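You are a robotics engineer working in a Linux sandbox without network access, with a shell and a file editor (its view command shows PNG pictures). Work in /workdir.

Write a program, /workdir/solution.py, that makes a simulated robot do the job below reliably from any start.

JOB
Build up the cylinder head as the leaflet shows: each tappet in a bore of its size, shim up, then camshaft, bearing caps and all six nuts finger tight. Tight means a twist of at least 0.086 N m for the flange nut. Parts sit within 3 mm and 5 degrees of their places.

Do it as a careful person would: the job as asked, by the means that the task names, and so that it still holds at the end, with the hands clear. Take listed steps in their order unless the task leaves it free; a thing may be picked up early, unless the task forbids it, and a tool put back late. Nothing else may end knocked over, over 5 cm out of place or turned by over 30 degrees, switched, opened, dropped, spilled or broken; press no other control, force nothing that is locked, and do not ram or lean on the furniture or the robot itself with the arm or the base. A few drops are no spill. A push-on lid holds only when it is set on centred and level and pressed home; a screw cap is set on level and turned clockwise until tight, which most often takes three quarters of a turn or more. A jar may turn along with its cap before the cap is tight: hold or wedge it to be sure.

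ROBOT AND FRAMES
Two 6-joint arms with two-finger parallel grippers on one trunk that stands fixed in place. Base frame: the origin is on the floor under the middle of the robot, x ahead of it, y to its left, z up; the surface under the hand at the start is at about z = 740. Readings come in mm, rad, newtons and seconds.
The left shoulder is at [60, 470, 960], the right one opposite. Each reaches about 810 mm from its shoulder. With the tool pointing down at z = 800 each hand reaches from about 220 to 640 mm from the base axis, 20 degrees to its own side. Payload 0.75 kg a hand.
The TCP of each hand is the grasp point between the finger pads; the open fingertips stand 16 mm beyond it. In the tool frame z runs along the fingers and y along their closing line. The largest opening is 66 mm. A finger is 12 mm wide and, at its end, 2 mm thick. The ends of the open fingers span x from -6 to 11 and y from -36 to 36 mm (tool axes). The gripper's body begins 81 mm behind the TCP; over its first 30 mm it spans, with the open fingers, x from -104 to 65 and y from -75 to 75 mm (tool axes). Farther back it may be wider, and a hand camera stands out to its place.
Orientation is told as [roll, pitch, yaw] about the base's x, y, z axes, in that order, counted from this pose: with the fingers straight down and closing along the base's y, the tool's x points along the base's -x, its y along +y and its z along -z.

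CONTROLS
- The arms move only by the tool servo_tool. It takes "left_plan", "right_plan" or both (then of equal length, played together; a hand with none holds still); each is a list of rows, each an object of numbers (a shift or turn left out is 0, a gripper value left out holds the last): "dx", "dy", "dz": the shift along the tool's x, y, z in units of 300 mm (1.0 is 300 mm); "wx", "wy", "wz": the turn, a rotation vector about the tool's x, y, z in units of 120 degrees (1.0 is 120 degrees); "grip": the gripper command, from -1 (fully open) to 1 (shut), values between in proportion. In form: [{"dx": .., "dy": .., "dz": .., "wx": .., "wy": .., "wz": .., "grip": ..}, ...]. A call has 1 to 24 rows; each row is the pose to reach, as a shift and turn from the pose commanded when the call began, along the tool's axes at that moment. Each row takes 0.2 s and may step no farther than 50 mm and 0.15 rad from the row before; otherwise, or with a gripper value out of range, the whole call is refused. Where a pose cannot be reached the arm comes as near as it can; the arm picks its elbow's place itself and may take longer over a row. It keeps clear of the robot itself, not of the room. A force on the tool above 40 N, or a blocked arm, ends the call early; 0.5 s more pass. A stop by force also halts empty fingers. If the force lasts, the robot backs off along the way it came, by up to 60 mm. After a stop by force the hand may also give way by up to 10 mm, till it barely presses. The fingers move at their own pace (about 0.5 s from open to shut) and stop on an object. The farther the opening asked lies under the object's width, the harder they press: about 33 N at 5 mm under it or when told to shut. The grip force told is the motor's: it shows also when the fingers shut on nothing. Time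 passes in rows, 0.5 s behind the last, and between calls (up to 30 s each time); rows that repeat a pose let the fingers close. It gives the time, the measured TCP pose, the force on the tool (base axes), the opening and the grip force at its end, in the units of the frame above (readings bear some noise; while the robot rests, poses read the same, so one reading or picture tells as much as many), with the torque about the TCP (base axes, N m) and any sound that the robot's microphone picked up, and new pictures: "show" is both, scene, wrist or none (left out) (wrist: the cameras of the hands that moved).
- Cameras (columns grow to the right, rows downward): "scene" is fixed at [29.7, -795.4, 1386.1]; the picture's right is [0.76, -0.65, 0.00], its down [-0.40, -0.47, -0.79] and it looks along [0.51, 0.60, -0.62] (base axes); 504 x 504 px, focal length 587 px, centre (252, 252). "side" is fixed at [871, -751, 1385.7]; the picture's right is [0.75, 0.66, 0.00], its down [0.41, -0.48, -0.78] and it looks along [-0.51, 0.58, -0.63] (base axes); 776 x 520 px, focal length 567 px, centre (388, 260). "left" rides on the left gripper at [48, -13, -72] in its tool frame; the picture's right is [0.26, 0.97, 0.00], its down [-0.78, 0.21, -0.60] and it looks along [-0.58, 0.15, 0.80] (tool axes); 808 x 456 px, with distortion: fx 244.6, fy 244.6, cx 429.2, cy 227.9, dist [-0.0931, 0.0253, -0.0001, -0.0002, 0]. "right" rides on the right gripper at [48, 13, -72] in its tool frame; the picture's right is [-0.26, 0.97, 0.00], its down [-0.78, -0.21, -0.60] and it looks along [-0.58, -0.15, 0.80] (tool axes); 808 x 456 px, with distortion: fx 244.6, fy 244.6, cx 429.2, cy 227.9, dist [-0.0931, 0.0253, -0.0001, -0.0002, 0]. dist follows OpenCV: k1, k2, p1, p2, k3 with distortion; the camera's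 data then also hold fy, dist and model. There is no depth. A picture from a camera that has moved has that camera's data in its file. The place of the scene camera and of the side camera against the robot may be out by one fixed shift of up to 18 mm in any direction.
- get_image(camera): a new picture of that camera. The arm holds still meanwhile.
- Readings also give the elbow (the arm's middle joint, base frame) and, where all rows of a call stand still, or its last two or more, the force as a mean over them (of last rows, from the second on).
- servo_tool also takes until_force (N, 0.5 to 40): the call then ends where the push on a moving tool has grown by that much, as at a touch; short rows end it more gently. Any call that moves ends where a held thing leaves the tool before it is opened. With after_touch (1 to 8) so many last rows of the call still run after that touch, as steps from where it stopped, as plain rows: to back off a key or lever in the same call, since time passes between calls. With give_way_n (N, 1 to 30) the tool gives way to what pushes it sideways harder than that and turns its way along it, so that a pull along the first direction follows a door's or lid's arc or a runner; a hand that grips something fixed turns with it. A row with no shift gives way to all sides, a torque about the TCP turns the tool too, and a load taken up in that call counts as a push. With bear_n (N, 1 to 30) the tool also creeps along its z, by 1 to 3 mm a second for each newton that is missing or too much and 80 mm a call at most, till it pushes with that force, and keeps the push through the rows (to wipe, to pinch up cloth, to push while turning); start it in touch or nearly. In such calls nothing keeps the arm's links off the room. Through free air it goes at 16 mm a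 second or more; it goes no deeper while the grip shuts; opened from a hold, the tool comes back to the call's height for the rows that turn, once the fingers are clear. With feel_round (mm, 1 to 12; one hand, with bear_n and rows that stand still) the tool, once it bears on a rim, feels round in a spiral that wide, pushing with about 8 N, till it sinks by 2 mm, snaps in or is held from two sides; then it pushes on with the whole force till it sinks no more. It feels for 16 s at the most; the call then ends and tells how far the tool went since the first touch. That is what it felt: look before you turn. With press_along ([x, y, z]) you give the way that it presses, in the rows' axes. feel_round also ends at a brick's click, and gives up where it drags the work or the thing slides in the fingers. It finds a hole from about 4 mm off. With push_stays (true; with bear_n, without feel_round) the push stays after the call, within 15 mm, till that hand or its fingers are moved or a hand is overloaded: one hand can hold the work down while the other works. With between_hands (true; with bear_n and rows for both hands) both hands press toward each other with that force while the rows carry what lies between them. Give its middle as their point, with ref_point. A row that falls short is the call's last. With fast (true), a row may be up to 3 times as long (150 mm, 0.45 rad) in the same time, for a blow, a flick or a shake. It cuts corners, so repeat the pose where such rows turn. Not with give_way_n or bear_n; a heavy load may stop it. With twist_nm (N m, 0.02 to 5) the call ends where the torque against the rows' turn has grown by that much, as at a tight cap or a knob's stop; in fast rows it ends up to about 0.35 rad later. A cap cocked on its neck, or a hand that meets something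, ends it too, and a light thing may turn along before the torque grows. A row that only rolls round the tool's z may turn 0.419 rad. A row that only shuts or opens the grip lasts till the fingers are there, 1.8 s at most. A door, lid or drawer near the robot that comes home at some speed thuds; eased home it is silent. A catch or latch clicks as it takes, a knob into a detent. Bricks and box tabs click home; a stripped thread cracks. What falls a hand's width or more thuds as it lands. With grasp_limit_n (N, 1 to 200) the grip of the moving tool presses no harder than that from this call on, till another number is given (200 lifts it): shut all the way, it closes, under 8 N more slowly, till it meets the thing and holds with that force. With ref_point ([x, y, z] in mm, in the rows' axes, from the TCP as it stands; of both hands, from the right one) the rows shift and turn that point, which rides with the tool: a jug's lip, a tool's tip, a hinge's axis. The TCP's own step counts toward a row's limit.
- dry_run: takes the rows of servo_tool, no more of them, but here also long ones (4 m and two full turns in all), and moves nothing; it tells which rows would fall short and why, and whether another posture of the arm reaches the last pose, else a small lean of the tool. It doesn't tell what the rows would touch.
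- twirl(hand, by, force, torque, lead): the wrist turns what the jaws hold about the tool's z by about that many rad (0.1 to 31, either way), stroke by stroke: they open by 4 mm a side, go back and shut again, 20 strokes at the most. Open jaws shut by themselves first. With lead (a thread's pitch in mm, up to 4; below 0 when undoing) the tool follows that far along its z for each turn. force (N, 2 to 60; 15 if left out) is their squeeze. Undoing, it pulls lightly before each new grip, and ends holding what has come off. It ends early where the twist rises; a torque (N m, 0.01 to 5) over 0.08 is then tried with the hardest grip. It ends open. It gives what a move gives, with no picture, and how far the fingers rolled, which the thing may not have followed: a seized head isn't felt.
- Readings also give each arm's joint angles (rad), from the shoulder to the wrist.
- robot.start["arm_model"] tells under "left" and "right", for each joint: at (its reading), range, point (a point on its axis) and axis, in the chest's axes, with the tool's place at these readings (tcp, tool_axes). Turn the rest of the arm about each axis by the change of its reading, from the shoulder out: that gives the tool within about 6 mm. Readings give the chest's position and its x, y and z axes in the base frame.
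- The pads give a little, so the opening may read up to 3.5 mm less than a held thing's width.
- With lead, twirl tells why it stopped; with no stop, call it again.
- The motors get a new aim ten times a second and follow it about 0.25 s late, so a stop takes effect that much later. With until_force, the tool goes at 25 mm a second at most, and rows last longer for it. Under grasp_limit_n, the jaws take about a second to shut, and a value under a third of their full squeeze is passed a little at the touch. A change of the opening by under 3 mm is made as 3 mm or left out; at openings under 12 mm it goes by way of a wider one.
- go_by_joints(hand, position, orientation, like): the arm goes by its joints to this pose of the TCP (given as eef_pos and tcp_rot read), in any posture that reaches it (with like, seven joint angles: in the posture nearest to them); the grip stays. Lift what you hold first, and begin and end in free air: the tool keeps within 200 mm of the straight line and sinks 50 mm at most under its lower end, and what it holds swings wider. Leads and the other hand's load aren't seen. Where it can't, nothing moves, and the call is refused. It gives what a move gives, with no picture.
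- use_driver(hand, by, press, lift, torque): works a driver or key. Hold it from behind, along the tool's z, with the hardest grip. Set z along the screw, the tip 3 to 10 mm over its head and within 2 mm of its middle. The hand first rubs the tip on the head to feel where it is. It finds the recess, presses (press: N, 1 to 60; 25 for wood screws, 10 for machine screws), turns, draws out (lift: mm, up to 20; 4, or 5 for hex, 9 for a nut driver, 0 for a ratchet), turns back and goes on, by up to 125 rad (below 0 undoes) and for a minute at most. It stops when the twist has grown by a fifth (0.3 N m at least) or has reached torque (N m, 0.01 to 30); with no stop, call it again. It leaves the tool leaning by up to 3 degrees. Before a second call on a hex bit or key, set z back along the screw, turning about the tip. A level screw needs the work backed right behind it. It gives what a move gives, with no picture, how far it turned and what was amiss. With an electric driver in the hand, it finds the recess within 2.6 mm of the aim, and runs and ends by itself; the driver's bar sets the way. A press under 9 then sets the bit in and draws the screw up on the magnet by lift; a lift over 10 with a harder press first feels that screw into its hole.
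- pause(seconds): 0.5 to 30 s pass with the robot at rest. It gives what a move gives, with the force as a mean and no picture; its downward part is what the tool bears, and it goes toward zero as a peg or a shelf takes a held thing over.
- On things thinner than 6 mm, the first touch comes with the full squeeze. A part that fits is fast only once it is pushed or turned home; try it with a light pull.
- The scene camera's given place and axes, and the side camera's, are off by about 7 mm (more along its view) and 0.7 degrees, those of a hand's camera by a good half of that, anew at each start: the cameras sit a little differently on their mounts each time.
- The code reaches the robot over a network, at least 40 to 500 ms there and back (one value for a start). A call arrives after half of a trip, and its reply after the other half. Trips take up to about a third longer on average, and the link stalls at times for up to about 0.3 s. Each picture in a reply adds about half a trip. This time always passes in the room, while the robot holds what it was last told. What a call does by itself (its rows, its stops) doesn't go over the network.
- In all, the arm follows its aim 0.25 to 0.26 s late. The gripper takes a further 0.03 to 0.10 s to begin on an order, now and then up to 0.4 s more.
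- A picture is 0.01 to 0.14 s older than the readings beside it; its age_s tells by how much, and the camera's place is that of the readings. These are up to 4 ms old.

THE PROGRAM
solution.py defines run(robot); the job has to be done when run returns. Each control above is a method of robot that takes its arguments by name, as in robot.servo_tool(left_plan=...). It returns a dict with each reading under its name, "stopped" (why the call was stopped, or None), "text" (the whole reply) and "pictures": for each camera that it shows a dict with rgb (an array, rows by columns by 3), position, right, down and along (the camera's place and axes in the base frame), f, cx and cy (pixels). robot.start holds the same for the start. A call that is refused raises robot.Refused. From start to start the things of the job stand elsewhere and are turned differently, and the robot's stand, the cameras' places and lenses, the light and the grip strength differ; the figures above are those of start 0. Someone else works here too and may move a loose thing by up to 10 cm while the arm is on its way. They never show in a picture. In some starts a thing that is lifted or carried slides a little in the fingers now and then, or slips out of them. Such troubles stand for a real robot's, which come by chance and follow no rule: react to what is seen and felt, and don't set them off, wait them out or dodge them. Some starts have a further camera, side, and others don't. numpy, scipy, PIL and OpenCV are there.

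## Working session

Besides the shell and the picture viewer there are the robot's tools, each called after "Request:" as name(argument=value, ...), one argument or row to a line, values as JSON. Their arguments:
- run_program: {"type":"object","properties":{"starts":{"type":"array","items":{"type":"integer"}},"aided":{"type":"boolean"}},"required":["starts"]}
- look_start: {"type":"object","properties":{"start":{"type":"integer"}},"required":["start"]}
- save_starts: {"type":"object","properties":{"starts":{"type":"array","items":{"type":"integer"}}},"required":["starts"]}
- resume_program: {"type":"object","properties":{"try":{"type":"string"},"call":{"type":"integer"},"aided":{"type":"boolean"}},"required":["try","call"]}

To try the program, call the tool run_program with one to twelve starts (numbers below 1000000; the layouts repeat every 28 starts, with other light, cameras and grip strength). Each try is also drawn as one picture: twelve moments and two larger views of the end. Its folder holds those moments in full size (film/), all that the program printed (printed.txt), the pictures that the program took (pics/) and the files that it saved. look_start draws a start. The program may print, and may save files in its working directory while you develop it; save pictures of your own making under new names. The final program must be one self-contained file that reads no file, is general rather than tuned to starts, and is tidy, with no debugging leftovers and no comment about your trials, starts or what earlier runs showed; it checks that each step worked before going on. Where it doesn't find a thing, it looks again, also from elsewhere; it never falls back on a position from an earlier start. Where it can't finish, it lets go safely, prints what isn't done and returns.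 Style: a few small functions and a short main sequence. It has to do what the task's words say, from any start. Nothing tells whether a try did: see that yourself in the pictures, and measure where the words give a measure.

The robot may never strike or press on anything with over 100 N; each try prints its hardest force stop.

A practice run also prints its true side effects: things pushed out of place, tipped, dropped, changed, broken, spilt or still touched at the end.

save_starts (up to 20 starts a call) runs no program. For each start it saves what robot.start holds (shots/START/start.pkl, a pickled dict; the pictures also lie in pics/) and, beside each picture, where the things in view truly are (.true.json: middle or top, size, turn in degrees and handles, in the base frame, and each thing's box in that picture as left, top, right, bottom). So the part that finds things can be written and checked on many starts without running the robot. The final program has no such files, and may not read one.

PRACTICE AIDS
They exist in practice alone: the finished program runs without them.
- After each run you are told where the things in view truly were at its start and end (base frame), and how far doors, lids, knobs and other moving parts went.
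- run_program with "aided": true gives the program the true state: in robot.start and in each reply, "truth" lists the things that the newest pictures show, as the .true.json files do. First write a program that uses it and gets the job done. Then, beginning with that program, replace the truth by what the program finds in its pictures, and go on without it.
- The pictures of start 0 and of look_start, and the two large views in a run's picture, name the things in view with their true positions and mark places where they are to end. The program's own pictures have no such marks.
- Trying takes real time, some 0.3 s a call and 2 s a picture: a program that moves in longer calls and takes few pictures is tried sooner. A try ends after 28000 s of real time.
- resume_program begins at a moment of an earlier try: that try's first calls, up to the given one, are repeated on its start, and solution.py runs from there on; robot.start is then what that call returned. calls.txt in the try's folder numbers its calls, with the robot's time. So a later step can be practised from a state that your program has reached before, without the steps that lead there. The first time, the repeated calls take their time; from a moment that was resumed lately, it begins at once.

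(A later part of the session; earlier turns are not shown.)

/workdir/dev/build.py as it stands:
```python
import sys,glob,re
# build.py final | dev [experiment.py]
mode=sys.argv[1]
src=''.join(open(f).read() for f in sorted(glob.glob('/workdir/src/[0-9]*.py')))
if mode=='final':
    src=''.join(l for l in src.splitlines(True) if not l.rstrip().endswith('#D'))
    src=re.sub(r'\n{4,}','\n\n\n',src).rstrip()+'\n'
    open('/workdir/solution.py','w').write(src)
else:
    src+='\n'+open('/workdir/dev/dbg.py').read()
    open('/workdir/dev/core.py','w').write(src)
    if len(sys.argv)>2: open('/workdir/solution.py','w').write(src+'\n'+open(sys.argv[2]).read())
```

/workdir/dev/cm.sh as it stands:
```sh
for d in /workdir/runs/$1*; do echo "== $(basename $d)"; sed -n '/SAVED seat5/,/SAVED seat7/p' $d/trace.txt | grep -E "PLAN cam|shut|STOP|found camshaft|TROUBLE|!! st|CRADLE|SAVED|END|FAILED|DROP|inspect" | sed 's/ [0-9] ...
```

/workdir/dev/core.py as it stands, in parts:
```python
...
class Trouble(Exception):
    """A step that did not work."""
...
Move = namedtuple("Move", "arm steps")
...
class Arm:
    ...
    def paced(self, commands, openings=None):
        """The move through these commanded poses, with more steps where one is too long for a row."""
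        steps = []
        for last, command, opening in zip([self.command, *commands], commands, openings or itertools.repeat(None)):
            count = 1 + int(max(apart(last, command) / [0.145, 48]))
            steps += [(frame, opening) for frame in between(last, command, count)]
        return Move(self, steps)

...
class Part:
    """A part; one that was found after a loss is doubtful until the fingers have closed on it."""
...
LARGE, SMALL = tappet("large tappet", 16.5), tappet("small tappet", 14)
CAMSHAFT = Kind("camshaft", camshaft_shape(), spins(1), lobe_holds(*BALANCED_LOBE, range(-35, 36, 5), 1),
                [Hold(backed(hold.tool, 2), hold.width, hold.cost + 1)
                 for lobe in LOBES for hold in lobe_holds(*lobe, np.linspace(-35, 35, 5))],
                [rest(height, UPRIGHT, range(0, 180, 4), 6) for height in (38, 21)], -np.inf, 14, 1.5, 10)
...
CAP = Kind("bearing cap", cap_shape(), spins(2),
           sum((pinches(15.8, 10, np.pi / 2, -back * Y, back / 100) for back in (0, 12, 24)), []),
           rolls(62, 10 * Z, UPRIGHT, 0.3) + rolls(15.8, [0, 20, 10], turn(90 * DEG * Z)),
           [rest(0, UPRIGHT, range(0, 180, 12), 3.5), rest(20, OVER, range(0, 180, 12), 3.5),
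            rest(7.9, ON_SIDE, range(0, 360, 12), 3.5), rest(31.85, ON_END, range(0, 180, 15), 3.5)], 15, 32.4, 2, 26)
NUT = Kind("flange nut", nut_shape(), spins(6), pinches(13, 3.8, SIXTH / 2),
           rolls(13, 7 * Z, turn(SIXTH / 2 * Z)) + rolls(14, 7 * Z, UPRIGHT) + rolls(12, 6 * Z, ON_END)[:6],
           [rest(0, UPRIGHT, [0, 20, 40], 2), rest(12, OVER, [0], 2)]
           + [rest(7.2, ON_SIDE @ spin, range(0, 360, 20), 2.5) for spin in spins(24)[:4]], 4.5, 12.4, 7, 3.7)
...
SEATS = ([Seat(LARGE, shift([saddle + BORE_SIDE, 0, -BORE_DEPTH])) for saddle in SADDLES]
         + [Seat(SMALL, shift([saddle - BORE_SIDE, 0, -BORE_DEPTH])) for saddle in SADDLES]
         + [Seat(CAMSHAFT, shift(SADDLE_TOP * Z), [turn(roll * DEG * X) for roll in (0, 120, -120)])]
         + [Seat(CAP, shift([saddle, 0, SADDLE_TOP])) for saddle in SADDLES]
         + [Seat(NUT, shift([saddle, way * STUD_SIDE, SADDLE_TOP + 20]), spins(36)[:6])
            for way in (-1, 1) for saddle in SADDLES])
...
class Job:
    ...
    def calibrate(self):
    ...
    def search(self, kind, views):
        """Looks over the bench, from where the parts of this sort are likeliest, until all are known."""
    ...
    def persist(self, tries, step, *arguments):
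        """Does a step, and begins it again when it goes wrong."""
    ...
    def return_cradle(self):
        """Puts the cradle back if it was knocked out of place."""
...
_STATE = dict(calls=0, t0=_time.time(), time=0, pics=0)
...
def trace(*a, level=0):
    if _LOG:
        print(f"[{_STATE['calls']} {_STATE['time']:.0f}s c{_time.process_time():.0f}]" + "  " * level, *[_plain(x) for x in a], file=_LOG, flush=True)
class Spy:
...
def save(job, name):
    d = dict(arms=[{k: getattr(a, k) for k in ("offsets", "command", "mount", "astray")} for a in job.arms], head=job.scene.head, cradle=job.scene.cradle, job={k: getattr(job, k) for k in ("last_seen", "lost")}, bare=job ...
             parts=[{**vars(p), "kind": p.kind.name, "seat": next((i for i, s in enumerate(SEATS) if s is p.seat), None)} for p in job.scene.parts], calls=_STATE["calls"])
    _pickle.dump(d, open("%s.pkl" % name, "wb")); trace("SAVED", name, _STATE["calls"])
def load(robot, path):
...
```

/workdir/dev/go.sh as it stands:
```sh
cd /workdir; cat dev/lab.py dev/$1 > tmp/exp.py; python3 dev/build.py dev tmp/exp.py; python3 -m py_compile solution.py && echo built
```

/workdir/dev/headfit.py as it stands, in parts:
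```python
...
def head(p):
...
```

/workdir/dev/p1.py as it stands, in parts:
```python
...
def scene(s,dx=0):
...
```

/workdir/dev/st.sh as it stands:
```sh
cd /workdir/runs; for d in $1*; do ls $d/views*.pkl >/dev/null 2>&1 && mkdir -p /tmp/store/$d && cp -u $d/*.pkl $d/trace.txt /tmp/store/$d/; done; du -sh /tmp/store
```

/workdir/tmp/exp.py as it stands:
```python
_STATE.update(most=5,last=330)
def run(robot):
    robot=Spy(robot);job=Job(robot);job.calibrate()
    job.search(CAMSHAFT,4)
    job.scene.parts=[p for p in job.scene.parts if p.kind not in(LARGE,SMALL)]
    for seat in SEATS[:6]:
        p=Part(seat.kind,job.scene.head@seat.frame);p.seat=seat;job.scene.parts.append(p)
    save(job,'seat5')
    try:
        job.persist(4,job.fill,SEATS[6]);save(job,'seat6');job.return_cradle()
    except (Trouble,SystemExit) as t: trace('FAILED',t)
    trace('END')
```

```bash
cd /workdir && cat > dev/hook2.py <<'EOF'
def install_slip(robot, rows, sides):
    rng=np.random.default_rng(int(robot.start['pictures']['scene']['rgb'].sum()))
    left=[int(rng.choice(rows))]; who=sides[int(rng.integers(len(sides)))]
    plain=globals()['play']
    def hooked(*moves):
        if any(m.arm.weight for m in moves) and left[0]>0:
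            n=len(moves[0].steps)
            if n>=left[0]:
                plain(*(Move(m.arm,m.steps[:left[0]]) for m in moves));left[0]=0
                losers=[m.arm for m in moves if m.arm.side in who] or [moves[0].arm]
                trace('DROP',[a.side for a in losers],losers[0].load.frame[:3,3])
                plain(*(a.paced([a.command]*2,[60]*2) for a in losers))
                plain(*(a.paced([a.command],[0]) for a in losers))
                trace('DROPPED',[a.opening for a in losers])
                for m in moves: m.arm.astray=True
                raise Trouble('the camshaft was DROPPED')
            left[0]-=n
        plain(*moves)
    globals()['play']=hooked
EOF
(cat dev/hook2.py; cat <<'EOF'
_STATE.update(most=9,last=400)
def run(robot):
    install_slip(robot,[6,10,14,18,22,26,30,34,38,42,46,50],[('left',),('right',)])
    robot=Spy(robot);job=Job(robot);job.calibrate()
    for kind in (CAMSHAFT,CAP,NUT): job.search(kind,4)
    job.scene.parts=[p for p in job.scene.parts if p.kind not in(LARGE,SMALL)]
    for seat in SEATS[:6]:
        p=Part(seat.kind,job.scene.head@seat.frame);p.seat=seat;job.scene.parts.append(p)
    save(job,'seat5')
    try:
        job.persist(9,job.fill,SEATS[6]);save(job,'seat6');job.return_cradle()
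    except (Trouble,SystemExit) as t: trace('FAILED',t)
    trace('END')
EOF
) > dev/y15.py; sh dev/go.sh y15.py
```

```text
built
```

Request:
run_program(
  starts=[0,2,3,6,7,11,12,17],
  aided=true,
)

```text
start 0: the program ran to its end; ended at 383 s after 151 calls; force stops 0; side effects: none; picture: runs/050_start0/film.png
truly, at the start (base frame, mm): large tappet middle [434.0, 218.0, 757.0], turned -73.0 degrees; small tappet middle [455.0, 152.0, 757.0], turned -73.0 degrees; large tappet middle [396.0, 133.0, 757.0], turned -73.0 degrees; small tappet middle [493.0, 237.0, 757.0], turned -73.0 degrees; large tappet middle [375.0, 200.0, 757.0], turned -73.0 degrees; small tappet middle [514.0, 170.0, 757.0], turned -73.0 degrees; camshaft middle [334.0, -122.0, 780.0], turned -93.0 degrees; bearing cap middle [611.0, -399.0, 754.0], turned -104.0 degrees; bearing cap middle [597.0, -455.0, 754.0], turned -104.0 degrees; bearing cap middle [583.0, -511.0, 754.0], turned -104.0 degrees; flange nut middle [534.0, -379.0, 750.0], turned -104.0 degrees; flange nut middle [490.0, -368.0, 750.0], turned -104.0 degrees; flange nut middle [520.0, -436.0, 750.0], turned -104.0 degrees; flange nut middle [475.0, -424.0, 750.0], turned -104.0 degrees; flange nut middle [506.0, -492.0, 750.0], turned -104.0 degrees; flange nut middle [461.0, -481.0, 750.0], turned -104.0 degrees
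truly, at the end (base frame, mm): large tappet middle [434.0, 218.0, 757.0], turned -73.0 degrees; small tappet middle [455.0, 152.0, 757.0], turned -73.0 degrees; large tappet middle [396.0, 133.0, 757.0], turned -73.0 degrees; small tappet middle [493.0, 237.0, 757.0], turned -73.0 degrees; large tappet middle [375.0, 200.0, 757.0], turned -73.0 degrees; small tappet middle [514.0, 170.0, 757.0], turned -73.0 degrees; camshaft middle [500.0, -142.0, 842.0], turned -90.0 degrees; bearing cap middle [611.0, -399.0, 754.0], turned -104.0 degrees; bearing cap middle [597.0, -455.0, 754.0], turned -104.0 degrees; bearing cap middle [583.0, -511.0, 754.0], turned -104.0 degrees; flange nut middle [534.0, -379.0, 750.0], turned -104.0 degrees; flange nut middle [490.0, -368.0, 750.0], turned -104.0 degrees; flange nut middle [520.0, -436.0, 750.0], turned -104.0 degrees; flange nut middle [475.0, -424.0, 750.0], turned -104.0 degrees; flange nut middle [506.0, -492.0, 750.0], turned -104.0 degrees; flange nut middle [461.0, -481.0, 750.0], turned -104.0 degrees

start 2: the program ran to its end; ended at 267 s after 150 calls; force stops 3, the hardest at 40 N; side effects: none; picture: runs/050_start2/film.png
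truly, at the start (base frame, mm): large tappet middle [382.0, 295.0, 757.0], turned -102.0 degrees; small tappet middle [368.0, 226.0, 757.0], turned -102.0 degrees; large tappet middle [307.0, 239.0, 757.0], turned -102.0 degrees; small tappet middle [443.0, 282.0, 757.0], turned -102.0 degrees; large tappet middle [321.0, 308.0, 757.0], turned -102.0 degrees; small tappet middle [428.0, 214.0, 757.0], turned -102.0 degrees; camshaft middle [293.0, -45.0, 780.0], turned -93.0 degrees; bearing cap middle [532.0, -298.0, 754.0], turned -94.0 degrees; bearing cap middle [528.0, -356.0, 754.0], turned -94.0 degrees; bearing cap middle [524.0, -414.0, 754.0], turned -94.0 degrees; flange nut middle [453.0, -293.0, 750.0], turned -94.0 degrees; flange nut middle [407.0, -290.0, 750.0], turned -94.0 degrees; flange nut middle [449.0, -351.0, 750.0], turned -94.0 degrees; flange nut middle [403.0, -347.0, 750.0], turned -94.0 degrees; flange nut middle [445.0, -408.0, 750.0], turned -94.0 degrees; flange nut middle [399.0, -405.0, 750.0], turned -94.0 degrees
truly, at the end (base frame, mm): large tappet middle [382.0, 295.0, 757.0], turned -102.0 degrees; small tappet middle [368.0, 226.0, 757.0], turned -102.0 degrees; large tappet middle [307.0, 239.0, 757.0], turned -102.0 degrees; small tappet middle [443.0, 282.0, 757.0], turned -102.0 degrees; large tappet middle [321.0, 308.0, 757.0], turned -102.0 degrees; small tappet middle [428.0, 214.0, 757.0], turned -102.0 degrees; camshaft middle [450.0, -41.0, 842.0], turned -90.0 degrees; bearing cap middle [532.0, -298.0, 754.0], turned -94.0 degrees; bearing cap middle [528.0, -356.0, 754.0], turned -94.0 degrees; bearing cap middle [524.0, -414.0, 754.0], turned -94.0 degrees; flange nut middle [453.0, -293.0, 750.0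], turned -94.0 degrees; flange nut middle [407.0, -290.0, 750.0], turned -94.0 degrees; flange nut middle [449.0, -351.0, 750.0], turned -94.0 degrees; flange nut middle [403.0, -347.0, 750.0], turned -94.0 degrees; flange nut middle [445.0, -408.0, 750.0], turned -94.0 degrees; flange nut middle [399.0, -405.0, 750.0], turned -94.0 degrees

start 3: the program ran to its end; ended at 558 s after 207 calls; force stops 0; side effects: ch rest tipped; ch rest on the floor; picture: runs/050_start3/film.png
truly, at the start (base frame, mm): large tappet middle [411.0, 238.0, 757.0], turned -75.0 degrees; small tappet middle [429.0, 170.0, 757.0], turned -75.0 degrees; large tappet middle [369.0, 154.0, 757.0], turned -75.0 degrees; small tappet middle [470.0, 254.0, 757.0], turned -75.0 degrees; large tappet middle [351.0, 222.0, 757.0], turned -75.0 degrees; small tappet middle [489.0, 187.0, 757.0], turned -75.0 degrees; camshaft middle [361.0, -143.0, 780.0], turned -92.0 degrees; bearing cap middle [500.0, -387.0, 754.0], turned -59.0 degrees; bearing cap middle [530.0, -437.0, 754.0], turned -59.0 degrees; bearing cap middle [560.0, -487.0, 754.0], turned -59.0 degrees; flange nut middle [432.0, -428.0, 750.0], turned -59.0 degrees; flange nut middle [393.0, -452.0, 750.0], turned -59.0 degrees; flange nut middle [462.0, -478.0, 750.0], turned -59.0 degrees; flange nut middle [423.0, -501.0, 750.0], turned -59.0 degrees; flange nut middle [492.0, -527.0, 750.0], turned -59.0 degrees; flange nut middle [453.0, -551.0, 750.0], turned -59.0 degrees
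truly, at the end (base frame, mm): large tappet middle [411.0, 238.0, 757.0], turned -75.0 degrees; small tappet middle [429.0, 170.0, 757.0], turned -75.0 degrees; large tappet middle [369.0, 154.0, 757.0], turned -75.0 degrees; small tappet middle [470.0, 254.0, 757.0], turned -75.0 degrees; large tappet middle [351.0, 222.0, 757.0], turned -75.0 degrees; small tappet middle [489.0, 187.0, 757.0], turned -75.0 degrees; camshaft middle [500.0, -91.0, 842.0], turned -90.0 degrees; bearing cap middle [500.0, -387.0, 754.0], turned -59.0 degrees; bearing cap middle [530.0, -437.0, 754.0], turned -59.0 degrees; bearing cap middle [560.0, -487.0, 754.0], turned -59.0 degrees; flange nut middle [432.0, -428.0, 750.0], turned -59.0 degrees; flange nut middle [393.0, -452.0, 750.0], turned -59.0 degrees; flange nut middle [462.0, -478.0, 750.0], turned -59.0 degrees; flange nut middle [423.0, -501.0, 750.0], turned -59.0 degrees; flange nut middle [492.0, -527.0, 750.0], turned -59.0 degrees; flange nut middle [453.0, -551.0, 750.0], turned -59.0 degrees

start 6: the program ran to its end; ended at 307 s after 167 calls; force stops 0; side effects: none; picture: runs/050_start6/film.png
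truly, at the start (base frame, mm): large tappet middle [633.0, 299.0, 757.0], turned -83.0 degrees; small tappet middle [642.0, 229.0, 757.0], turned -83.0 degrees; large tappet middle [581.0, 221.0, 757.0], turned -83.0 degrees; small tappet middle [695.0, 307.0, 757.0], turned -83.0 degrees; large tappet middle [572.0, 291.0, 757.0], turned -83.0 degrees; small tappet middle [704.0, 237.0, 757.0], turned -83.0 degrees; camshaft middle [374.0, -35.0, 780.0], turned -99.0 degrees; bearing cap middle [599.0, -361.0, 754.0], turned -99.0 degrees; bearing cap middle [591.0, -418.0, 754.0], turned -99.0 degrees; bearing cap middle [582.0, -476.0, 754.0], turned -99.0 degrees; flange nut middle [521.0, -349.0, 750.0], turned -99.0 degrees; flange nut middle [476.0, -342.0, 750.0], turned -99.0 degrees; flange nut middle [513.0, -406.0, 750.0], turned -99.0 degrees; flange nut middle [467.0, -400.0, 750.0], turned -99.0 degrees; flange nut middle [504.0, -464.0, 750.0], turned -99.0 degrees; flange nut middle [459.0, -457.0, 750.0], turned -99.0 degrees
truly, at the end (base frame, mm): large tappet middle [633.0, 299.0, 757.0], turned -83.0 degrees; small tappet middle [642.0, 229.0, 757.0], turned -83.0 degrees; large tappet middle [581.0, 221.0, 757.0], turned -83.0 degrees; small tappet middle [695.0, 307.0, 757.0], turned -83.0 degrees; large tappet middle [572.0, 291.0, 757.0], turned -83.0 degrees; small tappet middle [704.0, 237.0, 757.0], turned -83.0 degrees; camshaft middle [550.0, -41.0, 842.0], turned -90.0 degrees; bearing cap middle [599.0, -361.0, 754.0], turned -99.0 degrees; bearing cap middle [591.0, -418.0, 754.0], turned -99.0 degrees; bearing cap middle [582.0, -476.0, 754.0], turned -99.0 degrees; flange nut middle [521.0, -349.0, 750.0], turned -99.0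 degrees; flange nut middle [476.0, -342.0, 750.0], turned -99.0 degrees; flange nut middle [513.0, -406.0, 750.0], turned -99.0 degrees; flange nut middle [467.0, -400.0, 750.0], turned -99.0 degrees; flange nut middle [504.0, -464.0, 750.0], turned -99.0 degrees; flange nut middle [459.0, -457.0, 750.0], turned -99.0 degrees

start 7: the program ran to its end; ended at 306 s after 160 calls; force stops 0; side effects: none; picture: runs/050_start7/film.png
truly, at the start (base frame, mm): large tappet middle [388.0, 378.0, 757.0], turned -80.0 degrees; small tappet middle [401.0, 309.0, 757.0], turned -80.0 degrees; large tappet middle [340.0, 298.0, 757.0], turned -80.0 degrees; small tappet middle [449.0, 389.0, 757.0], turned -80.0 degrees; large tappet middle [327.0, 367.0, 757.0], turned -80.0 degrees; small tappet middle [462.0, 320.0, 757.0], turned -80.0 degrees; camshaft middle [365.0, 62.0, 780.0], turned -89.0 degrees; bearing cap middle [527.0, -175.0, 754.0], turned -72.0 degrees; bearing cap middle [546.0, -230.0, 754.0], turned -72.0 degrees; bearing cap middle [564.0, -285.0, 754.0], turned -72.0 degrees; flange nut middle [452.0, -200.0, 750.0], turned -72.0 degrees; flange nut middle [409.0, -215.0, 750.0], turned -72.0 degrees; flange nut middle [471.0, -255.0, 750.0], turned -72.0 degrees; flange nut middle [427.0, -270.0, 750.0], turned -72.0 degrees; flange nut middle [489.0, -310.0, 750.0], turned -72.0 degrees; flange nut middle [445.0, -325.0, 750.0], turned -72.0 degrees
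truly, at the end (base frame, mm): large tappet middle [388.0, 378.0, 757.0], turned -80.0 degrees; small tappet middle [401.0, 309.0, 757.0], turned -80.0 degrees; large tappet middle [340.0, 298.0, 757.0], turned -80.0 degrees; small tappet middle [449.0, 389.0, 757.0], turned -80.0 degrees; large tappet middle [327.0, 367.0, 757.0], turned -80.0 degrees; small tappet middle [462.0, 320.0, 757.0], turned -80.0 degrees; camshaft middle [500.0, 59.0, 842.0], turned -90.0 degrees; bearing cap middle [527.0, -175.0, 754.0], turned -72.0 degrees; bearing cap middle [546.0, -230.0, 754.0], turned -72.0 degrees; bearing cap middle [564.0, -285.0, 754.0], turned -72.0 degrees; flange nut middle [452.0, -200.0, 750.0], turned -72.0 degrees; flange nut middle [409.0, -215.0, 750.0], turned -72.0 degrees; flange nut middle [471.0, -255.0, 750.0], turned -72.0 degrees; flange nut middle [427.0, -270.0, 750.0], turned -72.0 degrees; flange nut middle [489.0, -310.0, 750.0], turned -72.0 degrees; flange nut middle [445.0, -325.0, 750.0], turned -72.0 degrees

start 11: the program ran to its end; ended at 333 s after 179 calls; force stops 0; side effects: none; picture: runs/050_start11/film.png
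truly, at the start (base frame, mm): large tappet middle [531.0, 259.0, 757.0], turned -71.0 degrees; small tappet middle [554.0, 193.0, 757.0], turned -71.0 degrees; large tappet middle [496.0, 173.0, 757.0], turned -71.0 degrees; small tappet middle [590.0, 279.0, 757.0], turned -71.0 degrees; large tappet middle [473.0, 239.0, 757.0], turned -71.0 degrees; small tappet middle [613.0, 213.0, 757.0], turned -71.0 degrees; camshaft middle [458.0, -117.0, 780.0], turned -91.0 degrees; bearing cap middle [628.0, -371.0, 754.0], turned -98.0 degrees; bearing cap middle [620.0, -429.0, 754.0], turned -98.0 degrees; bearing cap middle [612.0, -486.0, 754.0], turned -98.0 degrees; flange nut middle [550.0, -361.0, 750.0], turned -98.0 degrees; flange nut middle [504.0, -355.0, 750.0], turned -98.0 degrees; flange nut middle [542.0, -418.0, 750.0], turned -98.0 degrees; flange nut middle [496.0, -412.0, 750.0], turned -98.0 degrees; flange nut middle [534.0, -476.0, 750.0], turned -98.0 degrees; flange nut middle [488.0, -469.0, 750.0], turned -98.0 degrees
truly, at the end (base frame, mm): large tappet middle [531.0, 259.0, 757.0], turned -71.0 degrees; small tappet middle [554.0, 193.0, 757.0], turned -71.0 degrees; large tappet middle [496.0, 173.0, 757.0], turned -71.0 degrees; small tappet middle [590.0, 279.0, 757.0], turned -71.0 degrees; large tappet middle [473.0, 239.0, 757.0], turned -71.0 degrees; small tappet middle [613.0, 213.0, 757.0], turned -71.0 degrees; camshaft middle [600.0, -91.0, 842.0], turned -90.0 degrees; bearing cap middle [628.0, -372.0, 754.0], turned -98.0 degrees; bearing cap middle [620.0, -429.0, 754.0], turned -98.0 degrees; bearing cap middle [612.0, -486.0, 754.0], turned -98.0 degrees; flange nut middle [550.0, -361.0, 750.0], turned -98.0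 degrees; flange nut middle [504.0, -355.0, 750.0], turned -98.0 degrees; flange nut middle [542.0, -418.0, 750.0], turned -98.0 degrees; flange nut middle [496.0, -412.0, 750.0], turned -98.0 degrees; flange nut middle [534.0, -476.0, 750.0], turned -98.0 degrees; flange nut middle [488.0, -469.0, 750.0], turned -98.0 degrees

start 12: the program ran to its end; ended at 354 s after 158 calls; force stops 0; side effects: ch cam is still touched; picture: runs/050_start12/film.png
truly, at the start (base frame, mm): large tappet middle [539.0, 359.0, 757.0], turned -70.0 degrees; small tappet middle [562.0, 293.0, 757.0], turned -70.0 degrees; large tappet middle [504.0, 272.0, 757.0], turned -70.0 degrees; small tappet middle [597.0, 379.0, 757.0], turned -70.0 degrees; large tappet middle [480.0, 338.0, 757.0], turned -70.0 degrees; small tappet middle [621.0, 313.0, 757.0], turned -70.0 degrees; camshaft middle [413.0, 6.0, 780.0], turned -95.0 degrees; bearing cap middle [681.0, -296.0, 754.0], turned -122.0 degrees; bearing cap middle [650.0, -345.0, 754.0], turned -122.0 degrees; bearing cap middle [619.0, -394.0, 754.0], turned -122.0 degrees; flange nut middle [615.0, -254.0, 750.0], turned -122.0 degrees; flange nut middle [576.0, -229.0, 750.0], turned -122.0 degrees; flange nut middle [584.0, -303.0, 750.0], turned -122.0 degrees; flange nut middle [545.0, -278.0, 750.0], turned -122.0 degrees; flange nut middle [553.0, -352.0, 750.0], turned -122.0 degrees; flange nut middle [514.0, -327.0, 750.0], turned -122.0 degrees
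truly, at the end (base frame, mm): large tappet middle [539.0, 359.0, 757.0], turned -70.0 degrees; small tappet middle [562.0, 293.0, 757.0], turned -70.0 degrees; large tappet middle [504.0, 272.0, 757.0], turned -70.0 degrees; small tappet middle [597.0, 379.0, 757.0], turned -70.0 degrees; large tappet middle [480.0, 338.0, 757.0], turned -70.0 degrees; small tappet middle [621.0, 313.0, 757.0], turned -70.0 degrees; camshaft middle [458.0, 11.0, 909.0], turned -102.0 degrees; bearing cap middle [681.0, -296.0, 754.0], turned -122.0 degrees; bearing cap middle [650.0, -345.0, 754.0], turned -122.0 degrees; bearing cap middle [619.0, -394.0, 754.0], turned -122.0 degrees; flange nut middle [615.0, -254.0, 750.0], turned -122.0 degrees; flange nut middle [576.0, -229.0, 750.0], turned -122.0 degrees; flange nut middle [584.0, -303.0, 750.0], turned -122.0 degrees; flange nut middle [545.0, -278.0, 750.0], turned -122.0 degrees; flange nut middle [553.0, -352.0, 750.0], turned -122.0 degrees; flange nut middle [514.0, -327.0, 750.0], turned -122.0 degrees

start 17: the program ran to its end; ended at 374 s after 189 calls; force stops 0; side effects: none; picture: runs/050_start17/film.png
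truly, at the start (base frame, mm): large tappet middle [489.0, 373.0, 757.0], turned -105.0 degrees; small tappet middle [470.0, 305.0, 757.0], turned -105.0 degrees; large tappet middle [410.0, 322.0, 757.0], turned -105.0 degrees; small tappet middle [548.0, 356.0, 757.0], turned -105.0 degrees; large tappet middle [429.0, 389.0, 757.0], turned -105.0 degrees; small tappet middle [530.0, 289.0, 757.0], turned -105.0 degrees; camshaft middle [338.0, 2.0, 780.0], turned -101.0 degrees; bearing cap middle [478.0, -288.0, 754.0], turned -93.0 degrees; bearing cap middle [475.0, -346.0, 754.0], turned -93.0 degrees; bearing cap middle [472.0, -404.0, 754.0], turned -93.0 degrees; flange nut middle [399.0, -284.0, 750.0], turned -93.0 degrees; flange nut middle [353.0, -281.0, 750.0], turned -93.0 degrees; flange nut middle [396.0, -342.0, 750.0], turned -93.0 degrees; flange nut middle [350.0, -339.0, 750.0], turned -93.0 degrees; flange nut middle [393.0, -400.0, 750.0], turned -93.0 degrees; flange nut middle [347.0, -397.0, 750.0], turned -93.0 degrees
truly, at the end (base frame, mm): large tappet middle [489.0, 373.0, 757.0], turned -105.0 degrees; small tappet middle [470.0, 305.0, 757.0], turned -105.0 degrees; large tappet middle [410.0, 322.0, 757.0], turned -105.0 degrees; small tappet middle [548.0, 356.0, 757.0], turned -105.0 degrees; large tappet middle [429.0, 389.0, 757.0], turned -105.0 degrees; small tappet middle [530.0, 289.0, 757.0], turned -105.0 degrees; camshaft middle [500.0, 9.0, 842.0], turned -90.0 degrees; bearing cap middle [478.0, -288.0, 754.0], turned -93.0 degrees; bearing cap middle [475.0, -346.0, 754.0], turned -93.0 degrees; bearing cap middle [472.0, -404.0, 754.0], turned -93.0 degrees; flange nut middle [399.0, -284.0, 750.0], turned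 -93.0 degrees; flange nut middle [353.0, -281.0, 750.0], turned -93.0 degrees; flange nut middle [396.0, -342.0, 750.0], turned -93.0 degrees; flange nut middle [350.0, -339.0, 750.0], turned -93.0 degrees; flange nut middle [393.0, -400.0, 750.0], turned -93.0 degrees; flange nut middle [347.0, -397.0, 750.0], turned -93.0 degrees
```

```bash
cd /workdir && sh dev/st.sh 050; sh dev/cm.sh 050 140
```

```text
6.0G	/tmp/store
== 050_start0
[42] PLAN camshaft SHARED [328.4 -140.8 777.9] [2.1 2.4 inf inf inf inf] [20, 15]
[56] shut 33.5 32.8
[67] shut 33.5 32.8
[73] DROP ['left'] [484.9 -163.8 905.8]
[75] DROPPED [0.0]
[75] TROUBLE with both the camshaft was DROPPED
[80] !! stopped the held thing left the tool
[84] TROUBLE the camshaft was DROPPED
[103] found camshaft (208, 0.78) 18.16 [442.1 -138.1 832.2] 16.36 TRUE [444.0, -138.0, 834.0] yaw -127.0 tilt 15
[107] CRADLE (88, 1.0) [-0.1 0 0.5 -0.5 0.5 -0.7]
[107] PLAN camshaft [430.1 -153.5 827] right 1.99 tilt -5  
[119] shut 40.0 39.7
[122] STOP seat [495.6 -158.7 841.2] lean 0.0 2.5 hand 29.08 30.38
[147] inspect (142, 0.69) [0.1 0.1 0.1 -0.1 -0.2 0.4] TRUE [500.0, -142.0, 842.0] yaw -90.0 tilt 0
[147] SAVED seat6 147
[151] CRADLE (87, 0.99) [-0.1 0 0.4 -1 0.7 -0.7]
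[151] END
== 050_start11
[42] PLAN camshaft SHARED [454 -140.6 780.4] [3 3.3 inf inf inf inf] [-40, 15]
[55] shut 33.6 32.8
[67] shut 33.6 32.8
[73] DROP ['left'] [515.1 -172.5 906.8]
[75] DROPPED [0.0]
[75] TROUBLE with both the camshaft was DROPPED
[81] !! stopped the held thing left the tool
[85] TROUBLE the camshaft was DROPPED
[90] found camshaft (220, 0.64) 14.72 [492.9 -199.2 765.6] 10.38 TRUE [497.0, -196.0, 766.0] yaw -93.0 tilt 11
[93] CRADLE (103, 1.0) [-0.1 0.1 1 -8 71.6 0.7]
[93] PLAN camshaft SHARED [491.4 -219.4 765.4] [7.3 7.7 inf inf inf inf] [-35, -20]
[106] shut 33.6 32.8
[119] shut 33.6 32.8
[154] inspect (99, 0.8) [1.9 -0.2 0 0 0 0.2] TRUE [600.0, -91.0, 842.0] yaw -90.0 tilt 3
[154] SAVED seat6 154
[161] CRADLE (103, 1.0) [-0.1 0.1 1 -7.7 71.3 0.7]
[173] shut 55.4 55
[179] CRADLE (97, 1.0) [-0 -0 0.4 -0 1.1 0.7]
[179] END
== 050_start12
[43] PLAN camshaft SHARED [410.9 -9.3 779.4] [2 2.4 inf inf inf inf] [-40, 15]
[56] shut 33.6 32.8
[69] shut 33.6 32.8
[74] DROP ['right'] [411.5 -10.7 832.7]
[76] !! stopped the held thing left the tool
[76] TROUBLE with both the held thing left the tool
[104] found camshaft (220, 0.7) 24.83 [434.7 14.5 779.8] 18.54 TRUE [435.0, 10.0, 780.0] yaw -100.0 tilt 18
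[108] CRADLE (56, 1.0) [-0.1 0.1 -5.1 -1.3 -18.3 0.3]
[108] PLAN camshaft SHARED [431.2 -5.4 779.8] [1.9 2.2 inf inf inf inf] [-40, -15]
[121] shut 33.6 32.8
[134] shut 33.6 32.8
[140] TROUBLE with both give rows for one hand, or as many for the one as for the other
[140] TROUBLE give rows for one hand, or as many for the one as for the other
[141] TROUBLE give rows for one hand, or as many for the one as for the other
[142] TROUBLE give rows for one hand, or as many for the one as for the other
[143] TROUBLE give rows for one hand, or as many for the one as for the other
[144] PLAN camshaft [456.8 -3.7 914.8] left 3.45 tilt 15  
[144] STOP seat [599.1 -6.2 842.9] lean 0.0 0 hand 50.16 43.96
[144] TROUBLE give rows for one hand, or as many for the one as for the other
[145] PLAN camshaft [456.8 -3.7 914.8] left 3.45 tilt 15  
[145] STOP seat [599.1 -6.2 842.9] lean 0.0 0 hand 50.16 43.96
[145] TROUBLE give rows for one hand, or as many for the one as for the other
[146] PLAN camshaft [456.8 -3.7 914.8] left 3.45 tilt 15  
[146] STOP seat [599.1 -6.2 842.9] lean 0.0 0 hand 50.16 43.96
[146] TROUBLE give rows for one hand, or as many for the one as for the other
[147] PLAN camshaft [456.8 -3.7 914.8] left 3.45 tilt 15  
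[147] STOP seat [599.1 -6.2 842.9] lean 0.0 0 hand 50.16 43.96
[147] TROUBLE give rows for one hand, or as many for the one as for the other
[148] PLAN camshaft [456.8 -3.7 914.8] left 3.45 tilt 15  
[148] STOP seat [599.1 -6.2 842.9] lean 0.0 0 hand 50.16 43.96
[148] TROUBLE give rows for one hand, or as many for the one as for the other
[149] FAILED too many troubles
[149] END
== 050_start17
[43] PLAN camshaft SHARED [338.6 -18.8 780.4] [0.6 1 inf inf inf inf] [-15, 15]
[56] shut 33.5 32.8
[67] shut 33.5 32.8
[73] DROP ['right'] [458.4 -16.8 906.9]
[75] DROPPED [0.0]
[75] TROUBLE with both the camshaft was DROPPED
[80] !! stopped the arm was blocked
[98] TROUBLE the camshaft was DROPPED
[103] found camshaft (220, 0.74) 25.7 [344.3 3.1 778.8] 7.01 TRUE [340.0, 4.0, 779.0] yaw -101.0 tilt 6
[106] CRADLE (65, 1.0) [-0.1 0 -2.9 -51.5 1.7 0.5]
[106] PLAN camshaft SHARED [340.3 -16.6 780.2] [1.3 1.7 inf inf inf inf] [-30, 15]
[118] shut 33.5 32.8
[129] shut 33.5 32.8
[165] inspect (182, 0.65) [0.3 0.2 0 -0 0.1 0.6] TRUE [500.0, 9.0, 842.0] yaw -90.0 tilt 2
[165] SAVED seat6 165
[171] CRADLE (88, 1.0) [-0.1 0.1 -2.9 -52.5 1.4 0.5]
[183] shut 55.2 55
[189] CRADLE (101, 1.0) [-0 0.1 -0.3 -0.2 -0 1]
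[189] END
== 050_start2
[42] PLAN camshaft SHARED [292.7 -64.1 778.2] [0.7 1.1 inf inf inf inf] [-15, 15]
[56] shut 33.7 32.8
[68] shut 33.7 32.8
[75] DROP ['left'] [444.3 -60 906.8]
[77] DROPPED [0.0]
[77] TROUBLE with both the camshaft was DROPPED
[82] !! stopped the force on the tool passed its limit at 40 N (the readings are from after the stop)
[88] !! stopped the force on the tool passed its limit at 40 N (the readings are from after the stop)
[94] !! stopped the force on the tool passed its limit at 40 N (the readings are from after the stop)
[99] PLAN camshaft [438.2 -62.5 966.7] right 1.72 tilt 0  
[99] STOP seat [449.7 -58.9 842] lean 0.0 0 hand 19.19 15.0
[128] inspect (180, 0.59) [-7.1 0 0.1 0.3 0 0.5] TRUE [450.0, -41.0, 842.0] yaw -90.0 tilt 9
[128] PLAN camshaft [449.7 -58.6 841] right 1.86 tilt 10  
[142] shut 39.4 38.72
[142] STOP roll [449.7 -58.9 842] lean 0.0 0 hand 22.37 14.11
[146] inspect (118, 0.6) [1 -0.2 0.2 1.1 -0.6 -0.6] TRUE [450.0, -41.0, 842.0] yaw -90.0 tilt 1
[146] SAVED seat6 146
[150] CRADLE (102, 1.0) [-0.1 0.1 0 0.1 2.3 -0.9]
[150] END
== 050_start3
[42] PLAN camshaft SHARED [356.1 -162.7 777.8] [1.5 1.9 inf inf inf inf] [-30, 15]
[57] shut 33.6 32.8
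[68] shut 33.6 32.8
[70] DROP ['right'] [367.6 -180 807.6]
[72] DROPPED [0.0]
[72] TROUBLE with both the camshaft was DROPPED
[78] !! stopped the held thing left the tool
[82] TROUBLE the camshaft was DROPPED
[87] found camshaft (204, 0.73) 28.63 [300.1 -166.4 755] 3.95 TRUE [306.0, -167.0, 757.0] yaw -46.0 tilt 4
[90] CRADLE (25, 0.35) [0 -0 1.8 90.8 141.6 -2.3]
[93] CRADLE (31, 0.7) [-0 -0 1.7 149.1 139.8 -3.1]
[96] CRADLE (38, 0.84) [0 -0 1.8 -111.7 141.5 -3]
[96] PLAN camshaft [314 -181 754.9] left inf tilt 145  
[96] TROUBLE no way to bring the camshaft to its place
[101] found camshaft (234, 0.75) 32.81 [300 -166.3 755] 3.45 TRUE [306.0, -167.0, 757.0] yaw -46.0 tilt 4
[104] CRADLE (33, 0.46) [-0 -0 1.8 67.2 140.6 -3.2]
[107] CRADLE (30, 0.67) [0 -0 1.9 149 139.7 -3.1]
[110] CRADLE (42, 0.76) [-0 -0 1.8 57.3 146.5 -2.9]
[110] PLAN camshaft [313.9 -181 755] left inf tilt 145  
[110] TROUBLE no way to bring the camshaft to its place
[113] found camshaft (237, 0.76) 32.49 [300 -166.1 755.3] 4.0 TRUE [306.0, -167.0, 757.0] yaw -46.0 tilt 4
[116] CRADLE (32, 0.45) [-0 -0 1.8 67.6 140.9 -3.2]
[119] CRADLE (31, 0.7) [-0 -0 1.9 149.4 139.8 -3.2]
[122] CRADLE (41, 0.75) [-0 -0 1.7 57.3 147 -3]
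[122] PLAN camshaft [313.9 -180.8 755.3] left inf tilt 145  
[122] TROUBLE no way to bring the camshaft to its place
[131] found camshaft (210, 0.84) 41.21 [300.4 -166.2 755.6] 1.19 TRUE [306.0, -167.0, 757.0] yaw -46.0 tilt 4
[134] CRADLE (34, 0.47) [-0 -0 1.8 67.3 140.5 -3.1]
[137] CRADLE (31, 0.7) [-0 -0 1.8 149.3 139.7 -3.2]
[140] CRADLE (42, 0.76) [-0 -0 1.8 56.8 146.8 -3]
[140] PLAN camshaft [314.2 -180.9 755.7] right 3.68 tilt 0  
[152] shut 39.2 38.72
[155] STOP seat [495.9 -111.5 841.4] lean 0.0 0 hand 12.86 10.0
[177] inspect (181, 0.72) [-4 -0.2 -0 0.8 0.1 0.5] TRUE [500.0, -91.0, 842.0] yaw -90.0 tilt 5
[177] PLAN camshaft [495.8 -110.7 840.4] right 1.43 tilt 5  
[193] shut 39.3 38.72
[193] STOP roll [495.9 -111.5 841.4] lean 0.0 0 hand 17.28 11.17
[197] inspect (130, 0.63) [1.9 0.6 -0.2 0.7 -0.1 0.4] TRUE [500.0, -91.0, 842.0] yaw -90.0 tilt 1
[197] SAVED seat6 197
[201] CRADLE (43, 0.64) [0 -0 1.7 6 138.7 -2.8]
[204] CRADLE (39, 0.68) [-0 -0 1.7 148.7 139.8 -3.2]
[207] CRADLE (48, 0.77) [-0 -0 1.8 57.1 146.9 -3]
[207] END
== 050_start6
[42] PLAN camshaft SHARED [373.7 -50.5 778.7] [1.3 1.7 inf inf inf inf] [-30, -15]
[55] shut 33.6 32.8
[66] shut 33.6 32.8
[71] DROP ['left'] [375.6 -49.6 833.3]
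[73] DROPPED [0.0]
[73] TROUBLE with both the camshaft was DROPPED
[87] TROUBLE the camshaft was DROPPED
[93] found camshaft (210, 0.76) 35.56 [378.2 -29.2 778.6] 4.03 TRUE [375.0, -36.0, 780.0] yaw -99.0 tilt 4
[96] CRADLE (51, 0.8) [-0 -0 0.2 17.3 -0.6 0.6]
[99] CRADLE (77, 1.0) [0 0 0.2 -5.2 -2 0.2]
[99] PLAN camshaft SHARED [375.1 -49.2 778.6] [1.8 2.2 inf inf inf inf] [-15, -35]
[112] shut 33.6 32.8
[123] shut 33.8 32.8
[160] inspect (115, 0.79) [0.4 -0.7 -0 0.9 -0.1 0.8] TRUE [550.0, -41.0, 842.0] yaw -90.0 tilt 0
[160] SAVED seat6 160
[167] CRADLE (86, 1.0) [-0 0.1 0.4 -5.6 -1.7 -0.3]
[167] END
== 050_start7
[43] PLAN camshaft SHARED [367.4 43.4 779.8] [0.6 1 inf inf inf inf] [15, -20]
[56] shut 33.6 32.8
[69] shut 33.6 32.8
[75] DROP ['left'] [431.8 38.5 910.8]
[77] DROPPED [0.0]
[77] TROUBLE with both the camshaft was DROPPED
[91] TROUBLE the camshaft was DROPPED
[96] found camshaft (204, 0.71) 32.66 [369.4 61.3 779] 5.89 TRUE [368.0, 62.0, 780.0] yaw -89.0 tilt 6
[99] CRADLE (46, 0.98) [0 0 -0.7 -8.4 -1.6 -0.5]
[99] PLAN camshaft SHARED [369.5 41.1 779.3] [1.5 1.6 inf inf inf inf] [15, -40]
[111] shut 33.6 32.8
[122] shut 33.6 32.8
[154] inspect (123, 0.81) [0.6 -0.6 -0 0.9 -0.1 0.3] TRUE [500.0, 59.0, 842.0] yaw -90.0 tilt 1
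[154] SAVED seat6 154
[160] CRADLE (86, 1.0) [-0.1 -0 -0.5 -7.9 -1.3 0.4]
[160] END
```

```bash
cd /workdir && cat dev/ed.py; sed -n 1,118p src/1_geometry.py
```

```text
def sub(f,a,b):
    import glob
    f=glob.glob('/workdir/src/%s_*.py'%f)[0] if isinstance(f,int) else f
    s=open(f).read(); assert s.count(a)==1,(f,s.count(a),a); open(f,'w').write(s.replace(a,b))
def cut(f,start,end,b):
    import glob
    f=glob.glob('/workdir/src/%s_*.py'%f)[0] if isinstance(f,int) else f
    s=open(f).read(); assert s.count(start)==1,(f,s.count(start),start); i=s.index(start); j=s.index(end,i+1) if end else len(s); open(f,'w').write(s[:i]+b+s[j:])
"""Builds up the cylinder head: tappets, camshaft, bearing caps and nuts.

The hand cameras match the edges of simple models of the parts. The bolted head
serves as a gauge by which both arms learn the errors of their joints.
Lengths are in mm and angles in rad; a pose is a 4 x 4 matrix.
"""
import contextlib
import functools
import itertools
from collections import namedtuple

import cv2
import numpy as np
from scipy.spatial.transform import Rotation

X, Y, Z = np.eye(3)
DEG, SIXTH = np.pi / 180, np.pi / 3
DOWN = np.diag([-1.0, 1.0, -1.0, 1.0])


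class Trouble(Exception):
    """A step that did not work."""


class Surprise(Trouble):
    """A part that lies otherwise than planned for."""


class Missing(Trouble):
    """A part that is nowhere to be seen."""


# ---------------------------------------------------------------- geometry

def length(v):
    return np.sqrt(np.einsum("...i,...i", v, v))


def unit(v):
    return v / (length(v)[..., None] + 1e-12)


def nearest(points, centre):
    return sorted(points, key=lambda point: length(point - centre))


def pose(rotation, position):
    result = np.eye(4)
    result[:3, :3], result[:3, 3] = rotation, position
    return result


def shift(vector):
    return pose(np.eye(3), vector)


def turn(vector):
    return pose(cv2.Rodrigues(np.array(vector, float))[0], 0)


def spins(count):
    return np.array([turn(2 * np.pi * index / count * Z) for index in range(count)])


def from_six(six):
    return shift(six[3:]) @ turn(six[:3])


def to_six(frame):
    return np.r_[Rotation.from_matrix(frame[:3, :3]).as_rotvec(), frame[:3, 3]]


def inverse(frame):
    return pose(frame[:3, :3].T, -frame[:3, :3].T @ frame[:3, 3])


def carried(frame, points):
    """Where the points lie that ride with a frame, or with each of many frames."""
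    origin = frame[:3, 3] if frame.ndim == 2 else frame[:, None, :3, 3]
    return np.asarray(points, float) @ np.swapaxes(frame[..., :3, :3], -1, -2) + origin


def apart(one, other):
    """By what angle and how far two poses differ."""
    return length(to_six(inverse(one) @ other).reshape(2, 3))


def between(start, end, count):
    """So many poses on the straight way from one pose to another, which is the last of them."""
    step = to_six(inverse(start) @ end)
    return [start @ from_six(step * part) for part in np.linspace(0, 1, count + 1)[1:]]


def heading(frame):
    return np.arctan2(frame[1, 0], frame[0, 0])


def lean(frame):
    return np.arccos(np.clip(frame[..., 2, 2], -1, 1))


def upright(position, yaw=0.0):
    return shift(position) @ turn(yaw * Z)


def raised(frame, height):
    return shift(height * Z) @ frame


def backed(tool, distance):
    """The tool moved upward, but square to its closing line, so that neither finger brushes what lies between."""
    return shift(distance * unit(Z - tool[2, 1] * tool[:3, 1])) @ tool


def pointing(azimuth, tilt):
    """Tool axes with the fingers down, then swung out towards the azimuth by the tilt."""
    return turn(azimuth * Z) @ turn(-tilt * Y) @ DOWN
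```

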